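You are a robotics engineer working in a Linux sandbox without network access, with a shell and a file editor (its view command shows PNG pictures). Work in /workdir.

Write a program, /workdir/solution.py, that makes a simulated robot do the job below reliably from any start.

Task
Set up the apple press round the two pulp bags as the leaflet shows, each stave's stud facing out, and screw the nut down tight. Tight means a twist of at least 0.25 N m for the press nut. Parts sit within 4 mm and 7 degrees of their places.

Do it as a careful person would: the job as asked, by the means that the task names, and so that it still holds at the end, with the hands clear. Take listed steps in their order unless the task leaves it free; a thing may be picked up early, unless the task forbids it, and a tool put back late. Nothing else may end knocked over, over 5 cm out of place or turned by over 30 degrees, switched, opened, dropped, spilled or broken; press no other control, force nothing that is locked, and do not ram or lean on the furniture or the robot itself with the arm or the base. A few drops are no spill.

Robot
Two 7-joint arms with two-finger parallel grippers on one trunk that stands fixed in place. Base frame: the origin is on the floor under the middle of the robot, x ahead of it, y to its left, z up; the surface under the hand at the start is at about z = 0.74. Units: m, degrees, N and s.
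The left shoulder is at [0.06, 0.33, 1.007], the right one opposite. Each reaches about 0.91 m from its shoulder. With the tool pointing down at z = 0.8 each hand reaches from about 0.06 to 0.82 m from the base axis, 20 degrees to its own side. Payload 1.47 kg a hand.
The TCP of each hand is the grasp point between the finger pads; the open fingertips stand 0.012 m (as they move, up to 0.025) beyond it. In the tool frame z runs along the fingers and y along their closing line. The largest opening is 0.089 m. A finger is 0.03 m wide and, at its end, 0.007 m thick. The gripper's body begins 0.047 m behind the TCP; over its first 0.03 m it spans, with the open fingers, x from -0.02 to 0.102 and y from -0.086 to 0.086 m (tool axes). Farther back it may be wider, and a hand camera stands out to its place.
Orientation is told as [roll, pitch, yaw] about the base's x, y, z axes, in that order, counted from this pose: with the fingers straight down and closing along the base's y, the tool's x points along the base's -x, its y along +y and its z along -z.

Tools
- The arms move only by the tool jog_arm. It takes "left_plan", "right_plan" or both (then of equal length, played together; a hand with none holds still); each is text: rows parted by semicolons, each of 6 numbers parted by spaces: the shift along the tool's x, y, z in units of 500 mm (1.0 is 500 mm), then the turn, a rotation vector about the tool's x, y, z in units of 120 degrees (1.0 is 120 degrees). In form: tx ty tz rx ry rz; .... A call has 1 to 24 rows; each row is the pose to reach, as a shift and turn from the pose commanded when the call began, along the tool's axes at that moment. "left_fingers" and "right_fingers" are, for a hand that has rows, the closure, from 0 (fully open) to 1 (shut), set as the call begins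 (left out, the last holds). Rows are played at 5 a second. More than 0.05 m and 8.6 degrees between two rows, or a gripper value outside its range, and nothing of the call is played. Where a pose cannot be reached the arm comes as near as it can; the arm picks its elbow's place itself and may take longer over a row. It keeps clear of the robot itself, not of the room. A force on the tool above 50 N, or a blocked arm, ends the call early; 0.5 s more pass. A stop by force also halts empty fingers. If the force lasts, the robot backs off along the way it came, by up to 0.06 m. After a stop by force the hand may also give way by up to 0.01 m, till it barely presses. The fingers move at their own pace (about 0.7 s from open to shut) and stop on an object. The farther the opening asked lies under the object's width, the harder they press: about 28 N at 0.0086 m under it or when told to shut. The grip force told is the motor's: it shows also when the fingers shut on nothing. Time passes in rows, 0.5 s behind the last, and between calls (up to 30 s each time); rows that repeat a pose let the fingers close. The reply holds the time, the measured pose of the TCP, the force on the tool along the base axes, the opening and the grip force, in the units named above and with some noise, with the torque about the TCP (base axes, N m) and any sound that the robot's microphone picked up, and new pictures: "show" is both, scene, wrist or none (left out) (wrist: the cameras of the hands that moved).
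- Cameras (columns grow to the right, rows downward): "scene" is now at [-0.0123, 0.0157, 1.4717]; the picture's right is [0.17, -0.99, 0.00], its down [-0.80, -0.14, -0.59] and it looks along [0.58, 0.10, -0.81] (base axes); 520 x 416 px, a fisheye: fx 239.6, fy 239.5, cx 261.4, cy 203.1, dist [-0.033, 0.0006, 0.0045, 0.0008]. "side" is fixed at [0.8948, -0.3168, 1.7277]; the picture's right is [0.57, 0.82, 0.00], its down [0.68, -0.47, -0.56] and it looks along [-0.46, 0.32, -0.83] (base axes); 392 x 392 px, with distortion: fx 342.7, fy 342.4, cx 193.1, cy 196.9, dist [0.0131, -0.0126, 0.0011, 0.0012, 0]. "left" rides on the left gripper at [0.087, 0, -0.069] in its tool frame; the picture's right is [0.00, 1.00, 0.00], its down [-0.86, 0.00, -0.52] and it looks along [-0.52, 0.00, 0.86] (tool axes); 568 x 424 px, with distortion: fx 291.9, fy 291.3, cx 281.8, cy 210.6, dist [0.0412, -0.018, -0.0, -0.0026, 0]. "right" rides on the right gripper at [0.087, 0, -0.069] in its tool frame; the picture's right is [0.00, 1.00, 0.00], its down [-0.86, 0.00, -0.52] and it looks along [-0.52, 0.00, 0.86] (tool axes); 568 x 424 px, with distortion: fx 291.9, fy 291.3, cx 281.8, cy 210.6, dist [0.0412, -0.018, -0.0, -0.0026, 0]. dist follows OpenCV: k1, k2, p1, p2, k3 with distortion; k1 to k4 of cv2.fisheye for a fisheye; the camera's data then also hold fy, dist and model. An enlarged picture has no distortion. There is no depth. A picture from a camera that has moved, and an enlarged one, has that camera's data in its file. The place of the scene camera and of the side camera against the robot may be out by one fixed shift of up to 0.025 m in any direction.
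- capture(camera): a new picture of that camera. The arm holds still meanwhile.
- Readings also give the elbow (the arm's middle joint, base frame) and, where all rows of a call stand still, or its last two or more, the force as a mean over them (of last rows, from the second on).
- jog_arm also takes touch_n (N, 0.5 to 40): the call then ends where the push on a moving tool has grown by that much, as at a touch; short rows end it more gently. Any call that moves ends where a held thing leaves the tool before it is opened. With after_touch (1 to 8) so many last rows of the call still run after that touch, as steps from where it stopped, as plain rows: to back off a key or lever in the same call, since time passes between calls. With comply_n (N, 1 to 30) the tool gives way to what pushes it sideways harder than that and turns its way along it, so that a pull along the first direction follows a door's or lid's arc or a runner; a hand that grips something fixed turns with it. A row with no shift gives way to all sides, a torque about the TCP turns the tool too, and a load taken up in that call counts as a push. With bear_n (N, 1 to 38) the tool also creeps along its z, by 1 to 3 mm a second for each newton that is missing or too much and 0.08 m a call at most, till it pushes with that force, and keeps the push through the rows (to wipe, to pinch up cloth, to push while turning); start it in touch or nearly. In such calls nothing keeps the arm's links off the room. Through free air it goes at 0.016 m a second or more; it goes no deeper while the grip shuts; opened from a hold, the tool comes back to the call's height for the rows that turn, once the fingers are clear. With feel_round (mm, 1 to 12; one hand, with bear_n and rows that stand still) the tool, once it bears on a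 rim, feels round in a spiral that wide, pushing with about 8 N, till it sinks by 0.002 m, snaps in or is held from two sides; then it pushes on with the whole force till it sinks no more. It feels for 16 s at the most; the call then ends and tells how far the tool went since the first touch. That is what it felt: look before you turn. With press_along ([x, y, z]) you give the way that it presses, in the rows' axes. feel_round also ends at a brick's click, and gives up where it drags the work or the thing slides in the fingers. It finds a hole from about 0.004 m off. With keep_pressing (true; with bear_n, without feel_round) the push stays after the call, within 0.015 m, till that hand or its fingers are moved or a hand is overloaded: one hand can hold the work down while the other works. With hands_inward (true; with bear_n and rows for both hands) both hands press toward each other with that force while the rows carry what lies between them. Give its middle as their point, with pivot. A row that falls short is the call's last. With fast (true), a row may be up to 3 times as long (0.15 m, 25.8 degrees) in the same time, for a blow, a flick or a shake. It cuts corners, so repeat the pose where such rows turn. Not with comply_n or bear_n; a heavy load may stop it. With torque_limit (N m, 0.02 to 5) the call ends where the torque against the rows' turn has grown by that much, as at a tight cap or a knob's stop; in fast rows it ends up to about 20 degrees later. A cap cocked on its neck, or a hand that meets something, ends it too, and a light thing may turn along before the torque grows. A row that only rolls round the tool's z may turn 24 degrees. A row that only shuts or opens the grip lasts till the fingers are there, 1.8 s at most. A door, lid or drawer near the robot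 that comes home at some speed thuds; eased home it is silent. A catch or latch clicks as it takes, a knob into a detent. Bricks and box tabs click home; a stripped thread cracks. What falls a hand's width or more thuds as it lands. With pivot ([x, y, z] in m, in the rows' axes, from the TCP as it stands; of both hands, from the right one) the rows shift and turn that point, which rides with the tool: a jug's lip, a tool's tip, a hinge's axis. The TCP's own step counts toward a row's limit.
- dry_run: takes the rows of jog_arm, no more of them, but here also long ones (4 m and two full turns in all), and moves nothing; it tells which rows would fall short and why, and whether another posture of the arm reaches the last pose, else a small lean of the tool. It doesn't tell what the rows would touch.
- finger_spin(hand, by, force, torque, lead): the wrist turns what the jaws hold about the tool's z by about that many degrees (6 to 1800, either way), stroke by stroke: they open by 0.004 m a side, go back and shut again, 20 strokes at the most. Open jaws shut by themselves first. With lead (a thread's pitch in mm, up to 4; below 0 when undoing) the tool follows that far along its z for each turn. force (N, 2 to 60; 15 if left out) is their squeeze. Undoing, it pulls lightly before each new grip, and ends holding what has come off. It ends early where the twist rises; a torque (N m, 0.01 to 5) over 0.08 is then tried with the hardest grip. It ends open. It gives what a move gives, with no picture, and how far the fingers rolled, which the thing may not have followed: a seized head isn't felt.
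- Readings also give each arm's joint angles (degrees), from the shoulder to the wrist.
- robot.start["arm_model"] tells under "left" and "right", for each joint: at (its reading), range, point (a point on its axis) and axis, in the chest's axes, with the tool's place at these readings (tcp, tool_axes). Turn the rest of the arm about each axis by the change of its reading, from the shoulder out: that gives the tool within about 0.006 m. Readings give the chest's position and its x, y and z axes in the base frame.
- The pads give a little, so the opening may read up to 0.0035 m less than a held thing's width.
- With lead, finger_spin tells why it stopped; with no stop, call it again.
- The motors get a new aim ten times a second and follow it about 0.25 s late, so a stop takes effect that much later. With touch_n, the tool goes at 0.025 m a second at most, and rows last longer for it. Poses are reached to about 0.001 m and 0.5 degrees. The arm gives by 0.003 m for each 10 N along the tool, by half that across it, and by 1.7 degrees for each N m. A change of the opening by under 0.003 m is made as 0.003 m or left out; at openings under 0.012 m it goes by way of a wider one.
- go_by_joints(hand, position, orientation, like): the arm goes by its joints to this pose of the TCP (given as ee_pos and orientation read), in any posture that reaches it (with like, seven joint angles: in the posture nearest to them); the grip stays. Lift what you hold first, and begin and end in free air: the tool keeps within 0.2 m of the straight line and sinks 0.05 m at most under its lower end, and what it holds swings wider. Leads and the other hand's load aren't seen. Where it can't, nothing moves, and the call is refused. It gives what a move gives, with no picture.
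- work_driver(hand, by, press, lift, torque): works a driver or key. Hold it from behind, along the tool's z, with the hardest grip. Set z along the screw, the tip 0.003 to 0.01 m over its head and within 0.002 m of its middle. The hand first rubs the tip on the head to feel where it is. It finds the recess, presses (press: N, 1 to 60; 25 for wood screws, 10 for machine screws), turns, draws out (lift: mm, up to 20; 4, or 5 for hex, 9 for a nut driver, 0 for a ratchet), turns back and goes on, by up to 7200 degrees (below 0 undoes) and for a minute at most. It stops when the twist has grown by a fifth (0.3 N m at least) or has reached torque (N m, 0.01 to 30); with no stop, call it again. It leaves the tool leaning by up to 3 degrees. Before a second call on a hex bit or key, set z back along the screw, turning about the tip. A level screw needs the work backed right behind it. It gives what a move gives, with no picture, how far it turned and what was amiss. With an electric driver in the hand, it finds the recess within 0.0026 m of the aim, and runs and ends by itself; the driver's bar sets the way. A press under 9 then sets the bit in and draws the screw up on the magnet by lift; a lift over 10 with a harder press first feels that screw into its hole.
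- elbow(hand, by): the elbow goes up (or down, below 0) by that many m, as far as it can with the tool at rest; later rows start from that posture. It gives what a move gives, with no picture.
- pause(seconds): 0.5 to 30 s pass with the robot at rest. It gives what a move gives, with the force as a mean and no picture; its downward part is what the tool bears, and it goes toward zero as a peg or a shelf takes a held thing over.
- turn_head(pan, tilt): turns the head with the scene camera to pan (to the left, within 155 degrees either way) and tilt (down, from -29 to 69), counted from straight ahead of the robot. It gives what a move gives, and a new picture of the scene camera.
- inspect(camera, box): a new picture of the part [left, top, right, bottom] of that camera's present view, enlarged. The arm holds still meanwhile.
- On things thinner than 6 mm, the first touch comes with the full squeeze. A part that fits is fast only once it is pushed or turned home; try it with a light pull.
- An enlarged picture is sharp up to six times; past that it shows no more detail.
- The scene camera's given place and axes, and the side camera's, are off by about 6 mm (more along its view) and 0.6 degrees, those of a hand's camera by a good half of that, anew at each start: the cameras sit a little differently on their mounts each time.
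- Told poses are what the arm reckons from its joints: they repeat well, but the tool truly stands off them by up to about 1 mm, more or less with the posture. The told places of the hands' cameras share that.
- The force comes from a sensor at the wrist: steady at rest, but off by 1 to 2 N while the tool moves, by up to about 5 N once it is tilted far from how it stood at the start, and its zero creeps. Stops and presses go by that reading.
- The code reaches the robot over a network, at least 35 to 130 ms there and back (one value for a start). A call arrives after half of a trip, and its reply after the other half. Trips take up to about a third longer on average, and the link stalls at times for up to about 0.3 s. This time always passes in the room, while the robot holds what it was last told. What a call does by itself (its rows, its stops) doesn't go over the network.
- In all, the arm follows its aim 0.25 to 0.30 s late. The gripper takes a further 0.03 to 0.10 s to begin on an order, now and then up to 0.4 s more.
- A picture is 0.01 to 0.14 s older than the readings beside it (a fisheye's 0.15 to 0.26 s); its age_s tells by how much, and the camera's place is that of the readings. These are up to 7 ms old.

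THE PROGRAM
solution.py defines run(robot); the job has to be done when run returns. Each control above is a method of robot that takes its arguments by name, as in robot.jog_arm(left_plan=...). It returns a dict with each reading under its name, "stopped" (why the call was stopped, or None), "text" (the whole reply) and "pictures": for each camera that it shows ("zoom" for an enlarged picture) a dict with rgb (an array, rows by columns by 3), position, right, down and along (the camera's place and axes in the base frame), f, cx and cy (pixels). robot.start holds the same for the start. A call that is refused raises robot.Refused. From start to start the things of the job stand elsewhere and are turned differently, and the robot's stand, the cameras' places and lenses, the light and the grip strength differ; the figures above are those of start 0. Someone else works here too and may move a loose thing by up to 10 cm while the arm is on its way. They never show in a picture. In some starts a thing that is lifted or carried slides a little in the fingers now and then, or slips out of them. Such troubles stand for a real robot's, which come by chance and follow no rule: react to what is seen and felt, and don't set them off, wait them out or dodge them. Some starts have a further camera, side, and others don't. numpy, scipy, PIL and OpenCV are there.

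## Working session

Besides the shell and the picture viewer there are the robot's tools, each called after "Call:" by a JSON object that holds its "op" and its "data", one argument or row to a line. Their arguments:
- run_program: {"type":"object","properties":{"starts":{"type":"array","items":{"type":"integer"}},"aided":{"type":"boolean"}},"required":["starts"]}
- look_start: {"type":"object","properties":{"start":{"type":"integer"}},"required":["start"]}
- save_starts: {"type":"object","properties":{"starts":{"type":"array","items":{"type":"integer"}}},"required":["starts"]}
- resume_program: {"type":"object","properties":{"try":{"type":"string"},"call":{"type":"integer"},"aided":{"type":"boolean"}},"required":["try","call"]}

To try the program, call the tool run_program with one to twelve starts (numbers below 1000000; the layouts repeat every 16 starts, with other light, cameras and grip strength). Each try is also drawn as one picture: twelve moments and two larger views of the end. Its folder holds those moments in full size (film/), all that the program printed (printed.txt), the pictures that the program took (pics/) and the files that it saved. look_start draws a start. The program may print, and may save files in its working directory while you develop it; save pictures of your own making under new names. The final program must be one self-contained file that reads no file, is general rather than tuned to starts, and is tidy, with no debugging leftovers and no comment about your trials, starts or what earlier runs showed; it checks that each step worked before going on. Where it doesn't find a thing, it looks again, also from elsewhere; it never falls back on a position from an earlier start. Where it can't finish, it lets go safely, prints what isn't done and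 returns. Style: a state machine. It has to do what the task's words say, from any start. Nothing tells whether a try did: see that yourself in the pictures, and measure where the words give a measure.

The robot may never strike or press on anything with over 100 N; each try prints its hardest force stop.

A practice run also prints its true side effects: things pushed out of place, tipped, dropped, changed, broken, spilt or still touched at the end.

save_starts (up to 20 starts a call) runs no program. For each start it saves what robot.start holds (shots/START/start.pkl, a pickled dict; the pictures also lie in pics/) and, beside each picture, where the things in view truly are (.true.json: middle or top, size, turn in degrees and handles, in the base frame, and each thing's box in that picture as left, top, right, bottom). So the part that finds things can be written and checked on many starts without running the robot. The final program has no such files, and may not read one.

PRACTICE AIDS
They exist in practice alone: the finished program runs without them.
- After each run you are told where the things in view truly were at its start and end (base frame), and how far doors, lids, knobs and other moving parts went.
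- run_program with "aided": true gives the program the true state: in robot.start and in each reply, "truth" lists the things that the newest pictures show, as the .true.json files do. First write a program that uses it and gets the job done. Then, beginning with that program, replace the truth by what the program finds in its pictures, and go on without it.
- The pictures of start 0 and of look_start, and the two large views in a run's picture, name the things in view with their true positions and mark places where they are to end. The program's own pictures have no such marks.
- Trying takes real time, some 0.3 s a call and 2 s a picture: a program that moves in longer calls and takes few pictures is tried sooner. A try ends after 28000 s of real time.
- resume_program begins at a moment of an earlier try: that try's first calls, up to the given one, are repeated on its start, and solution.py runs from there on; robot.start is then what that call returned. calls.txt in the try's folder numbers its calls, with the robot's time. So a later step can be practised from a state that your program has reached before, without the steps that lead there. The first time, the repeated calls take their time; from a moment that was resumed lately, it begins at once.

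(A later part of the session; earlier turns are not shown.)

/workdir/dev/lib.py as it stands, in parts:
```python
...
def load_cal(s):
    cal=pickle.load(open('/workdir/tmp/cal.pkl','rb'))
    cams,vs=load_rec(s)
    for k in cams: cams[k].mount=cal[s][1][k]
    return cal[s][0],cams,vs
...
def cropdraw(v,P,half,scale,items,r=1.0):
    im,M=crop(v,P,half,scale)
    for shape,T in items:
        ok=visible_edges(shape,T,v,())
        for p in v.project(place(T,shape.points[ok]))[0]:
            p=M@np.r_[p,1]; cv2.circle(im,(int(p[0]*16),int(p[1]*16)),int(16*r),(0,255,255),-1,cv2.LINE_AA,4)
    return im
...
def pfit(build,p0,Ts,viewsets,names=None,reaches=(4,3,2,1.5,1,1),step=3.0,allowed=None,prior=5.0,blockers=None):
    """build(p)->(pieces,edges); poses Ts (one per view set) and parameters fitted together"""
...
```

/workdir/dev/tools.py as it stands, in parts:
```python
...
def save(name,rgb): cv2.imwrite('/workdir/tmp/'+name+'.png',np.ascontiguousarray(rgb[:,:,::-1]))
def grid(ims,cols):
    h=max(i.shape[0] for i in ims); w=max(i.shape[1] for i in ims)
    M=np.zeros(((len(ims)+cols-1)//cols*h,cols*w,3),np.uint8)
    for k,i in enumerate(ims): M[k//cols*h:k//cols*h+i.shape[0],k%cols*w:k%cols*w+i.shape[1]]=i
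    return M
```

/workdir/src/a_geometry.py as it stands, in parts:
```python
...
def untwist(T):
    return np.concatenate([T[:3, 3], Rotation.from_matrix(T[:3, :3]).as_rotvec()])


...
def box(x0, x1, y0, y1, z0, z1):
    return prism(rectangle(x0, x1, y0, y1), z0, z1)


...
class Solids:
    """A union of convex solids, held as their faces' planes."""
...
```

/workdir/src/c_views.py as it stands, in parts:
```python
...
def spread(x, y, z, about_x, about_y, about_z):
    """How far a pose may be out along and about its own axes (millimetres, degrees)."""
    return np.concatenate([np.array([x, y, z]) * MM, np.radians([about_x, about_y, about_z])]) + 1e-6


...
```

```bash
cd /workdir; cat > tmp/t1.py <<'E'
import sys; sys.path.insert(0,'/workdir/dev')
from lib import *
import lib
far=Solids([box(0,1,0,1,-300,-299)])
lib.fingers=lambda m: far
def build(p):
    yi,tp,xf,yo,to,xn=p; ed=[]
    for s in (1,-1):
        m=np.array([1,s,1.])
        ed+=[(np.array([-xf,yi,-22])*m,np.array([-xf,yi,tp-4])*m,-Y*s,-X),
             (np.array([-xf+4,yi,tp])*m,np.array([xf-4,yi,tp])*m,-Y*s,Z),
             (np.array([xn,yi+2.5,to])*m,np.array([xn,yo-1,to])*m,X,Z),
             (np.array([xn,yo,-2])*m,np.array([xn,yo,to-3])*m,X,Y*s)]
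    return [box(0,1,0,1,-300,-299)],ed
Ts=[];VS=[]
class TV(View):
    def __init__(s,v): s.__dict__.update(v.__dict__); s.tool=np.eye(4)
for s in range(16,32):
    P,cams,vs=load_cal(s)
    for side in cams:
        Ts.append(np.eye(4)); VS.append([TV(v) for v in vs if v.tag=='survey' and v.side==side])
p,Ts2,sh=pfit(build,[44.45,12,15,51.2,12,15],Ts,VS,['yi','tp','xf','yo','to','xn'],(2.5,2,1.5,1,.7,.7),step=1.5,allowed=spread(1,1,1,.001,.001,.001),prior=np.float64(3))
D=np.array([untwist(T)[:3]*1000 for T in Ts2]); print(D.mean(0),D.std(0)); print(D.round(1).tolist())
save('a',grid([cropdraw(VS[k][3],[0,sg*.047,0],70,6,[(sh,Ts2[k])],1.5) for k in (0,17) for sg in (-1,1)],2))
E
python3 tmp/t1.py
```

```text
{'yi': 44.88, 'tp': 10.98, 'xf': 15.08, 'yo': 52.15, 'to': 10.18, 'xn': 15.32} doubt [0.69 1.24 1.58 0.85 1.29 1.18] q 0.91
[ 0.0008  0.0068 -0.0099] [0.9178 0.531  0.8238]
[[-0.4, -0.8, -0.7], [-0.1, 0.1, -0.1], [0.4, -0.1, -1.0], [-0.6, 0.2, 0.5], [-0.9, -0.9, -0.0], [0.5, -0.1, -0.5], [-0.2, -0.2, -0.4], [-0.7, 0.4, -0.2], [0.7, 0.0, -0.2], [-0.2, 0.6, 0.3], [0.3, -0.4, -0.1], [0.2, 0.5, -0.1], [0.4, -0.2, -0.3], [0.2, -0.2, 0.3], [0.6, -0.2, -0.6], [0.0, 1.1, -0.1], [0.1, -1.2, -0.2], [-2.1, -0.8, 2.9], [1.0, 0.1, -0.7], [0.1, 0.9, 0.3], [1.0, -0.0, -1.0], [0.2, 0.1, 0.3], [0.8, 0.6, 0.3], [-0.2, 0.3, 0.3], [1.0, 0.4, -0.5], [-3.8, 0.3, 2.6], [0.4, -0.3, -0.5], [0.1, 0.2, 0.1], [0.1, -1.0, -0.8], [0.7, -0.1, -0.3], [0.4, 0.3, -0.4], [0.0, 0.6, 0.3]]
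```

View /workdir/tmp/a.png

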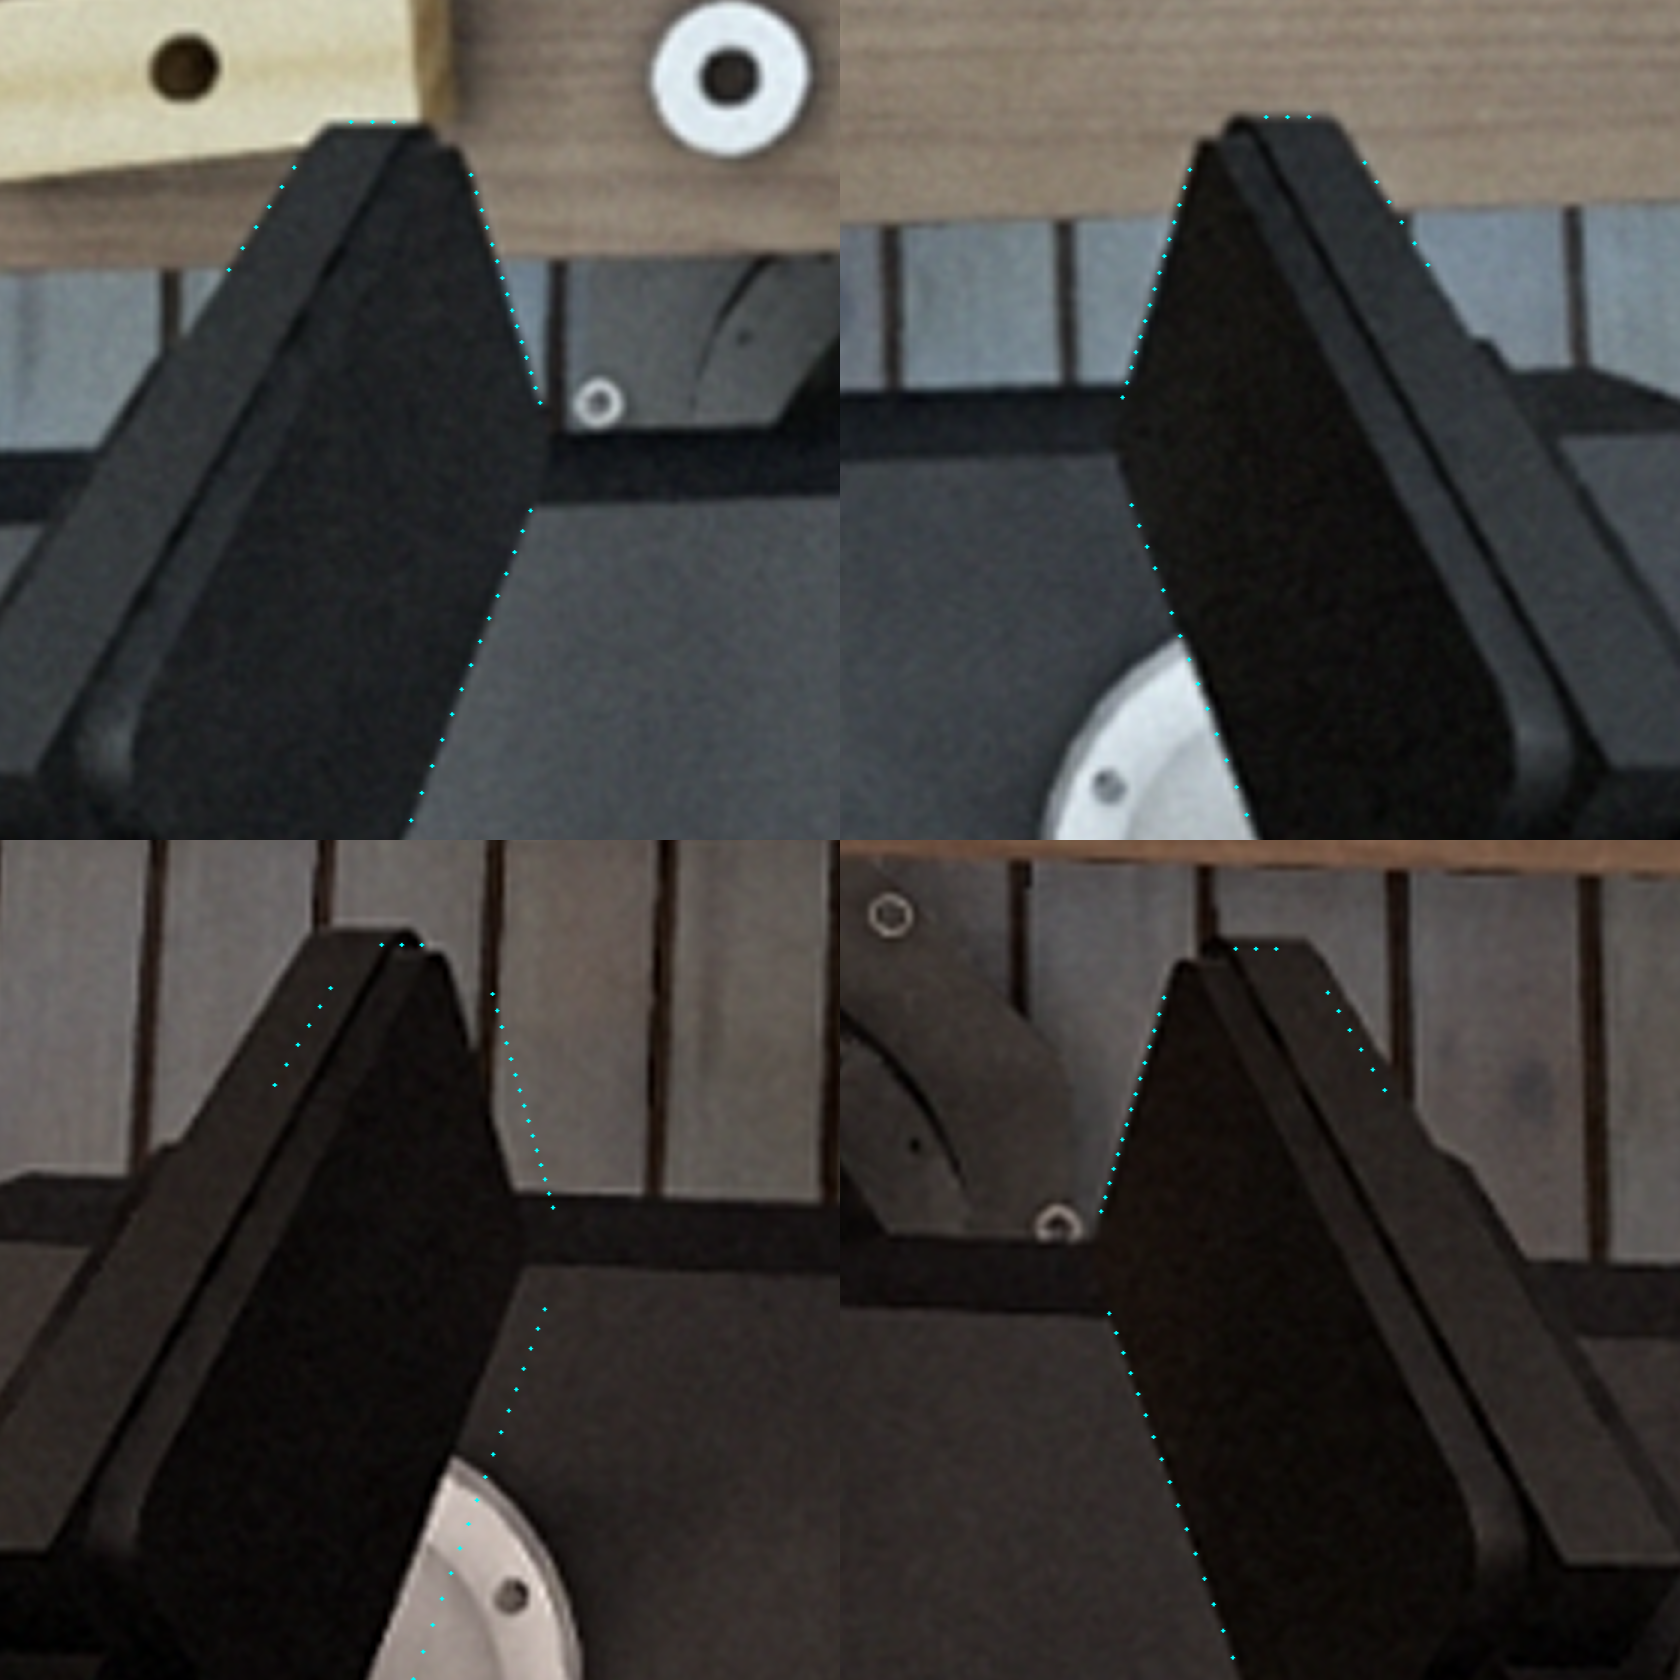

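```bash
cd /workdir && ls -la . src dev exp tmp runs && wc -l src/* exp/* dev/*
```

```text
.:
total 88
drwxr-xr-x 10 agent agent  4096 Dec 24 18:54 .
drwxr-xr-x 22 root  root   4096 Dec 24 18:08 ..
drwxr-xr-x  2 agent agent  4096 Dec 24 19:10 dev
drwxr-xr-x  2 agent agent  4096 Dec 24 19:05 exp
drwxr-xr-x  2 agent agent  4096 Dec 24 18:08 pics
drwxr-xr-x 26 agent agent  4096 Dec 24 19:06 runs
drwxr-xr-x 18 agent agent  4096 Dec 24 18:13 shots
-rw-r--r--  1 agent agent 44728 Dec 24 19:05 solution.py
drwxr-xr-x  2 agent agent  4096 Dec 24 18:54 src
drwxr-xr-x  3 agent agent  4096 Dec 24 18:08 start0
drwxr-xr-x  2 agent agent  4096 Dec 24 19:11 tmp

dev:
total 36
drwxr-xr-x  2 agent agent 4096 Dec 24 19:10 .
drwxr-xr-x 10 agent agent 4096 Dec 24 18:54 ..
-rw-r--r--  1 agent agent 2375 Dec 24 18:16 basic.py
-rw-r--r--  1 agent agent  530 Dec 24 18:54 build.py
-rw-r--r--  1 agent agent 3883 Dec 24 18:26 kin0.py
-rw-r--r--  1 agent agent 4753 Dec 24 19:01 lib.py
-rw-r--r--  1 agent agent  284 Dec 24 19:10 mont.py
-rw-r--r--  1 agent agent 2213 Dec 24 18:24 tools.py

exp:
total 28
drwxr-xr-x  2 agent agent 4096 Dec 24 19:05 .
drwxr-xr-x 10 agent agent 4096 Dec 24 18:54 ..
-rw-r--r--  1 agent agent 1601 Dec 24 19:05 common.py
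-rw-r--r--  1 agent agent 1638 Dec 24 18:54 e1.py
-rw-r--r--  1 agent agent 1246 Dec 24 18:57 e2.py
-rw-r--r--  1 agent agent 5771 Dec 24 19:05 e3.py

runs:
total 104
drwxr-xr-x 26 agent agent 4096 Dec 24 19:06 .
drwxr-xr-x 10 agent agent 4096 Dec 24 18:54 ..
drwxr-xr-x  4 agent agent 4096 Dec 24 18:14 002_start0
drwxr-xr-x  4 agent agent 4096 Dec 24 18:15 003_start0
drwxr-xr-x  4 agent agent 4096 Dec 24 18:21 004_start0
drwxr-xr-x  4 agent agent 4096 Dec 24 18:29 005_start0
drwxr-xr-x  4 agent agent 4096 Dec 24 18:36 006_start16
drwxr-xr-x  4 agent agent 4096 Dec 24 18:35 006_start17
drwxr-xr-x  4 agent agent 4096 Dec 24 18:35 006_start18
drwxr-xr-x  4 agent agent 4096 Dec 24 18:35 006_start19
drwxr-xr-x  4 agent agent 4096 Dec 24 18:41 007_start20
drwxr-xr-x  4 agent agent 4096 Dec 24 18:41 007_start21
drwxr-xr-x  4 agent agent 4096 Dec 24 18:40 007_start22
drwxr-xr-x  4 agent agent 4096 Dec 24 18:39 007_start23
drwxr-xr-x  4 agent agent 4096 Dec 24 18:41 007_start24
drwxr-xr-x  4 agent agent 4096 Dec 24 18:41 007_start25
drwxr-xr-x  4 agent agent 4096 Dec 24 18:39 007_start26
drwxr-xr-x  4 agent agent 4096 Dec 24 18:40 007_start27
drwxr-xr-x  4 agent agent 4096 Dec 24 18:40 007_start28
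drwxr-xr-x  4 agent agent 4096 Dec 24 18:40 007_start29
drwxr-xr-x  4 agent agent 4096 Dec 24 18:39 007_start30
drwxr-xr-x  4 agent agent 4096 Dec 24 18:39 007_start31
drwxr-xr-x  4 agent agent 4096 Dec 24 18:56 008_start0
drwxr-xr-x  4 agent agent 4096 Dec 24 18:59 009_start0
drwxr-xr-x  4 agent agent 4096 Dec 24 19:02 010_start0
drwxr-xr-x  4 agent agent 4096 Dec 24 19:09 011_start0

src:
total 52
drwxr-xr-x  2 agent agent  4096 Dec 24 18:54 .
drwxr-xr-x 10 agent agent  4096 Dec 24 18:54 ..
-rw-r--r--  1 agent agent  6910 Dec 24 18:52 a_geometry.py
-rw-r--r--  1 agent agent  5601 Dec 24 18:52 b_models.py
-rw-r--r--  1 agent agent 10947 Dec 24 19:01 c_views.py
-rw-r--r--  1 agent agent 13898 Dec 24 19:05 e_arms.py

tmp:
total 8684
drwxr-xr-x  2 agent agent    4096 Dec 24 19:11 .
drwxr-xr-x 10 agent agent    4096 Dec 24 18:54 ..
-rw-r--r--  1 agent agent 2251024 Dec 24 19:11 a.png
-rw-r--r--  1 agent agent 1597562 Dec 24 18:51 b.png
-rw-r--r--  1 agent agent    1727 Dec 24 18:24 ba.py
-rw-r--r--  1 agent agent  962443 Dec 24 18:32 c.png
-rw-r--r--  1 agent agent    8170 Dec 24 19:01 cal.pkl
-rw-r--r--  1 agent agent     885 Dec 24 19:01 cal.py
-rw-r--r--  1 agent agent  961554 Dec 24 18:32 d.png
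-rw-r--r--  1 agent agent     293 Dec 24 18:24 delta0.pkl
-rw-r--r--  1 agent agent 1044547 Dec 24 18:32 e.png
-rw-r--r--  1 agent agent  968295 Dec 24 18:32 f.png
-rw-r--r--  1 agent agent  984462 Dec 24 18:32 g.png
-rw-r--r--  1 agent agent   47360 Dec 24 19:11 lab.pkl
-rw-r--r--  1 agent agent    1385 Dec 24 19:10 lab.py
-rw-r--r--  1 agent agent     996 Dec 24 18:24 m1.py
-rw-r--r--  1 agent agent    1015 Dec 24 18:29 m2.py
-rw-r--r--  1 agent agent    3124 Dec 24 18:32 m3.py
-rw-r--r--  1 agent agent    3060 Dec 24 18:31 meas.py
-rw-r--r--  1 agent agent     641 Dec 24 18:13 mont.py
-rw-r--r--  1 agent agent    1211 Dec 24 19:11 t1.py
  192 src/a_geometry.py
  120 src/b_models.py
  212 src/c_views.py
  271 src/e_arms.py
   33 exp/common.py
   31 exp/e1.py
   22 exp/e2.py
   76 exp/e3.py
   45 dev/basic.py
    9 dev/build.py
   69 dev/kin0.py
   86 dev/lib.py
    7 dev/mont.py
   42 dev/tools.py
 1215 total
```

```bash
cd /workdir && cat src/a_geometry.py src/b_models.py
```

```text
"""Sets up the apple press: bags, ten staves, hoop, half plates, bridge, washer and nut.

Parts are found by colour in the hand cameras' pictures and measured by fitting the edges of their
models. Lying staves are passed from hand to hand to stand them up. Lengths are in metres, angles
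in degrees unless named otherwise, and poses are 4 x 4 matrices in the base frame.
"""
import functools
import itertools

import cv2
import numpy as np
from scipy import ndimage
from scipy.spatial import ConvexHull
from scipy.spatial.transform import Rotation

MM = 0.001
X, Y, Z = np.eye(3)
TABLE = 0.74


# ---------------------------------------------------------------- poses

def turn(axis, degrees):
    """Pose that turns about an axis through the origin."""
    return pose(Rotation.from_rotvec(np.radians(degrees) * np.asarray(axis, float)).as_matrix())


def pose(axes=np.eye(3), origin=(0, 0, 0)):
    T = np.eye(4)
    T[:3, :3], T[:3, 3] = axes, origin
    return T


def shift(*by):
    return pose(origin=np.ravel(by))


def frame(origin, y, z):
    """Pose with the given z axis and a y axis as near to y as can be."""
    z = unit(z)
    x = unit(np.cross(y, z))
    return pose(np.column_stack([x, np.cross(z, x), z]), origin)


def twist(x):
    """Pose from a shift and a rotation vector in radians."""
    return pose(Rotation.from_rotvec(x[3:]).as_matrix(), x[:3])


def untwist(T):
    return np.concatenate([T[:3, 3], Rotation.from_matrix(T[:3, :3]).as_rotvec()])


def inverse(T):
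    return pose(T[:3, :3].T, -T[:3, :3].T @ T[:3, 3])


def place(T, points):
    return np.asarray(points) @ T[:3, :3].T + T[:3, 3]


def unit(v):
    v = np.asarray(v, float)
    return v / np.maximum(np.linalg.norm(v, axis=-1, keepdims=True), 1e-12)


def apart(A, B):
    """Distance and angle between two poses."""
    x = untwist(inverse(A) @ B)
    return np.linalg.norm(x[:3]), np.degrees(np.linalg.norm(x[3:]))


def heading(T):
    return np.degrees(np.arctan2(T[1, 0], T[0, 0]))


def on_table(x, y, yaw, height=0.0):
    return shift(x, y, TABLE + height) @ turn(Z, yaw)


# ---------------------------------------------------------------- shapes (given in millimetres)

def rectangle(x0, x1, y0, y1):
    return np.array([(x0, y0), (x1, y0), (x1, y1), (x0, y1)], float)


def circle(radius, corners=32, first=0.0):
    a = np.radians(first + np.arange(corners) * 360 / corners)
    return radius * np.column_stack([np.cos(a), np.sin(a)])


def level(outline, z):
    return np.column_stack([outline, np.full(len(outline), z)])


def prism(outline, z0, z1):
    return np.vstack([level(outline, z0), level(outline, z1)])


def box(x0, x1, y0, y1, z0, z1):
    return prism(rectangle(x0, x1, y0, y1), z0, z1)


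def ring(inner, outer, z0, z1, pieces):
    """A ring as convex pieces."""
    a, b = circle(inner, pieces), circle(outer, pieces)
    return [prism(np.array([a[k - 1], b[k - 1], b[k], a[k]]), z0, z1) for k in range(pieces)]


def spaced(a, b, step):
    """Points evenly spread inside a line."""
    n = max(1, round(np.linalg.norm(b - a) / step))
    return a + (np.arange(n)[:, None] + 0.5) / n * (b - a)


def hull_edges(corners):
    """The edges of a convex solid: both ends, and the normals of the two faces that meet."""
    hull = ConvexHull(corners)
    for i, (triangle, beside) in enumerate(zip(hull.simplices, hull.neighbors)):
        for k, j in enumerate(beside):
            n, m = hull.equations[i, :3], hull.equations[j, :3]
            if i < j and n @ m < 0.9999:
                yield corners[triangle[k - 1]], corners[triangle[k - 2]], n, m


def rim_edges(outline, z, hole=False):
    """The edges round a level top face, or round a hole in it."""
    corners = level(outline, z)
    for a, b in zip(corners, np.roll(corners, -1, 0)):
        yield a, b, Z, unit(np.cross(b - a, Z)) * (-1 if hole else 1)


class Solids:
    """A union of convex solids, held as their faces' planes."""

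    def __init__(self, pieces):
        self.pieces = [np.asarray(p) * MM for p in pieces]
        self.corners = np.vstack(self.pieces)
        self.low, self.high = self.corners.min(0), self.corners.max(0)
        self.middle = (self.low + self.high) / 2
        self.radius = np.linalg.norm(self.corners - self.middle, axis=1).max()
        planes = [np.unique(ConvexHull(p).equations.round(6) + 0.0, axis=0) for p in self.pieces]
        self.planes = np.vstack(planes)
        self.first = np.cumsum([0] + [len(p) for p in planes[:-1]])

    def distance(self, points):
        """How far points lie outside, at the least; below zero inside."""
        d = points @ self.planes[:, :3].T + self.planes[:, 3]
        return np.maximum.reduceat(d, self.first, axis=-1).min(-1)

    def hides(self, eye, points, shrink=0.4 * MM):
        """Which points the solids hide from the eye."""
        at_eye = self.planes[:, :3] @ eye + self.planes[:, 3] + shrink
        rate = (points - eye) @ self.planes[:, :3].T
        t = -at_eye / np.where(abs(rate) < 1e-12, 1e-12, rate)
        enter = np.maximum.reduceat(np.where(rate <= -1e-12, t, 0), self.first, axis=1)
        leave = np.minimum.reduceat(np.where(rate > -1e-12, t, 1), self.first, axis=1)
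        return (np.maximum(enter, 0) < np.minimum(leave, 1)).any(1)

    def skin(self):
        """Points on the solids' edges and corners."""
        lines = [spaced(a, b, 5 * MM) for p in self.pieces for a, b, _, _ in hull_edges(p)]
        return np.vstack([self.corners] + lines)

    def nearest(self, points, within):
        """The least distance of any of the points, where it is under `within`."""
        near = ((points > self.low - within) & (points < self.high + within)).all(1)
        return min(within, self.distance(points[near]).min()) if near.any() else within


class Shape(Solids):
    """A part's solids, with points along the edges that a picture can show."""

    def __init__(self, pieces, edges, step=4.0):
        super().__init__(pieces)
        rows = [(p * MM, unit(b - a), n, m) for a, b, n, m in edges for p in spaced(a, b, step)]
        self.points, self.tangents, self.normals, self.others = map(np.array, zip(*rows))
        self.sharp = (self.normals * self.others).sum(1) < 0.5


def gap(solids, T, others, within):
    """The room between solids at the pose T and other (solids, pose) pairs, up to `within`."""
    middle, back = place(T, solids.middle), inverse(T)
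    for other, U in others:
        if np.linalg.norm(place(U, other.middle) - middle) < solids.radius + other.radius + within:
            across = back @ U
            corners = place(across, other.corners)
            if (corners.max(0) > solids.low - within).all() and (corners.min(0) < solids.high + within).all():
                within = solids.nearest(place(across, other.skin), within)
                within = other.nearest(place(inverse(across), solids.skin), within)
    return within


def turned(points, degrees):
    """Points turned about the z axis."""
    n = points.shape[1]
    return points @ turn(Z, degrees)[:n, :n].T


def segment(flat, depth, half_chord, corners=11):
    """Outline of the piece of a disc that lies beyond x = flat."""
    radius = (half_chord ** 2 + depth ** 2) / (2 * depth)
    a = np.linspace(-1, 1, corners) * np.arcsin(half_chord / radius)
    return radius * np.column_stack([np.cos(a), np.sin(a)]) + [flat + depth - radius, 0]


def rounded(x, y, radius):
    """Outline of a rectangle with round corners."""
    quarter = circle(radius, 12)[:4] + [x - radius, y - radius]
    return np.vstack([quarter, quarter[::-1] * [-1, 1], -quarter, quarter[::-1] * [1, -1]])


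def joined(*lists):
    return [item for items in lists for item in items]


def plain(*pieces, also=(), step=4.0):
    """A shape that shows all the edges of its pieces."""
    return Shape(pieces, joined(*map(hull_edges, pieces), also), step)


# The press stands on the table with its spout towards -x. The other parts have z up as they are
# to sit on it, and the spindle as their z axis; a stave has its stud towards x and z.
SOCKET_ANGLES = 18 + 36 * np.arange(10)
SOCKET_RADIUS, SOCKET_MOUTH, PRESS_FLOOR, SPINDLE_TOP = 62 * MM, 52 * MM, 36 * MM, 208 * MM
STAVE_HALF, STUD = 56 * MM, np.array([8, 0, 26]) * MM


def press_shape():
    corner = 1 / np.cos(np.radians(18))
    edges = joined(
        *[rim_edges(turned(rectangle(56.7, 67.4, -15.3, 15.3), a), 52, hole=True) for a in SOCKET_ANGLES],
        rim_edges(circle(71.2 * corner, 10), 52), rim_edges(circle(53.3 * corner, 10), 52, hole=True),
        rim_edges(circle(102.3, 48), 54), rim_edges(circle(98.1, 48), 54, hole=True),
        list(rim_edges(rectangle(-48, 48, -6, 6), 44))[::2], rim_edges(circle(4.1, 12), 208))
    spindle = np.vstack([prism(circle(7, 12), 30, 203), level(circle(4.1, 12), 208)])
    feet = [prism(circle(12, 6) + spot, 0, 30) for spot in rectangle(-57, 57, -57, 57)]
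    return Shape([spindle, prism(circle(102, 24), 29, 36), box(-127, -100, -15, 15, 30, 47), *feet,
                  *ring(99, 102.3, 36, 54, 24), *ring(53.3 * corner, 71.2 * corner, 36, 52, 10)], edges)


def stave_shape():
    board = np.vstack([box(-5, 5, -15, 15, -53, 53), box(-3.5, 3.5, -13.5, 13.5, -56, 56)])
    stud = prism(circle(3.5, 8), 5, 11)[:, [2, 0, 1]] + [0, 0, 26]
    return Shape([board, stud], hull_edges(board), 3)


def hoop_shape():
    ears = [box(-9, 9, 73, 100, 3, 13), box(-9, 9, -100, -73, 3, 13)]
    edges = joined(rim_edges(circle(73.6, 48), 16), rim_edges(circle(69.8, 48), 16, hole=True),
                   [(a, b, -n, -m) for a, b, n, m in rim_edges(circle(73.6, 48), 0, hole=True)],
                   [(a, b, -n, -m) for a, b, n, m in rim_edges(circle(69.8, 48), 0)], *map(hull_edges, ears))
    return Shape(ring(69.8, 73.6, 0, 16, 24) + ears, edges)


def tray_shape():
    outer, inner = rounded(83, 70, 16), rounded(79, 66, 12)
    wall = [prism(np.array([inner[k - 1], outer[k - 1], outer[k], inner[k]]), 0, 13.5) for k in range(16)]
    return Shape([prism(outer, 0, 4), *wall], joined(rim_edges(outer, 13.5), rim_edges(inner, 13.5, hole=True)))


PRESS, STAVE, HOOP, TRAY = press_shape(), stave_shape(), hoop_shape(), tray_shape()
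BAG = plain(np.vstack([prism(segment(11, 37, 46.5), 0, 80), level(segment(11, 39, 49.5), 40)]))
PLATE = plain(prism(segment(9, 45, 53.2), 0, 12), box(19, 41, -34, 34, 12, 42), step=3)
BRIDGE = plain(box(-20, 20, -50, 50, 0, 24), also=rim_edges(circle(8, 16), 24, hole=True), step=3)
WASHER = plain(prism(circle(18, 32), 0, 10), also=rim_edges(circle(7.6, 16), 10, hole=True))
NUT = plain(prism(circle(15, 24), 0, 20.5), box(-5, 5, 13, 29, 5, 25), box(-5, 5, -29, -13, 5, 25),
            also=rim_edges(circle(7.4, 16), 20.5, hole=True), step=3)
RACK = plain(box(-14, 14, -125, 125, 8, 28), box(-24, 24, -125, 125, 0, 8), also=joined(
    *[rim_edges(rectangle(-5.5, 5.5, y - 19, y + 19), 28, hole=True) for y in range(-96, 97, 48)]))
LEAFLET = Shape([np.vstack([box(0, 190, -210, 210, 0, 12), box(140, 160, -210, 210, 275, 285)])],
                hull_edges(box(0, 190, -210, 210, 0, 6)))


# ---------------------------------------------------------------- the gripper, in the tool frame

FULL_OPENING = 88.9 * MM


def fingertip(opening):
    """How far the fingertips stand beyond the TCP; the fingers swing on links."""
    return np.sqrt((55 * MM) ** 2 - (opening / 2 - 9 * MM) ** 2) - 30 * MM


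def finger_pieces(millimetres):
    y, tip = millimetres / 2, fingertip(millimetres * MM) / MM
    bend = [np.interp(millimetres, (0, 17, 41, 89), at) for at in ((54, 62, 71, 87), (-39, -41, -46, -66))]
    links = np.array([(y + 14, tip - 40), bend, (50, bend[1] - 20), (12, -50), (y + 2, tip - 39)])
    one = [box(-15, 15, y, y + 6.7, tip - 39, tip), box(-9, 9, y + 6, y + 14, tip - 45, tip - 9),
           prism(links, -9, 9)[:, [2, 0, 1]]]
    return one + [piece * [1, -1, 1] for piece in one]


@functools.cache
def fingers(millimetres):
    return Solids(finger_pieces(millimetres))


@functools.cache
def gripper(millimetres):
    body = np.vstack([box(-20, 24, -52, 52, -60, -47), box(-37, 37, -45, 45, -150, -140)])
    camera = np.vstack([box(75, 110, -13, 13, -100, -65), box(30, 40, -6, 6, -128, -115)])
    return Solids(finger_pieces(millimetres) + [body, camera, box(-55, -25, -17, 17, -120, -80),
                                                prism(circle(52, 8), -290, -150)])


def whole_mm(length):
    return int(round(length / MM))


FINGERTIPS = Shape([box(0, 1, 0, 1, -200, -199)], rim_edges(circle(5), -300))
```

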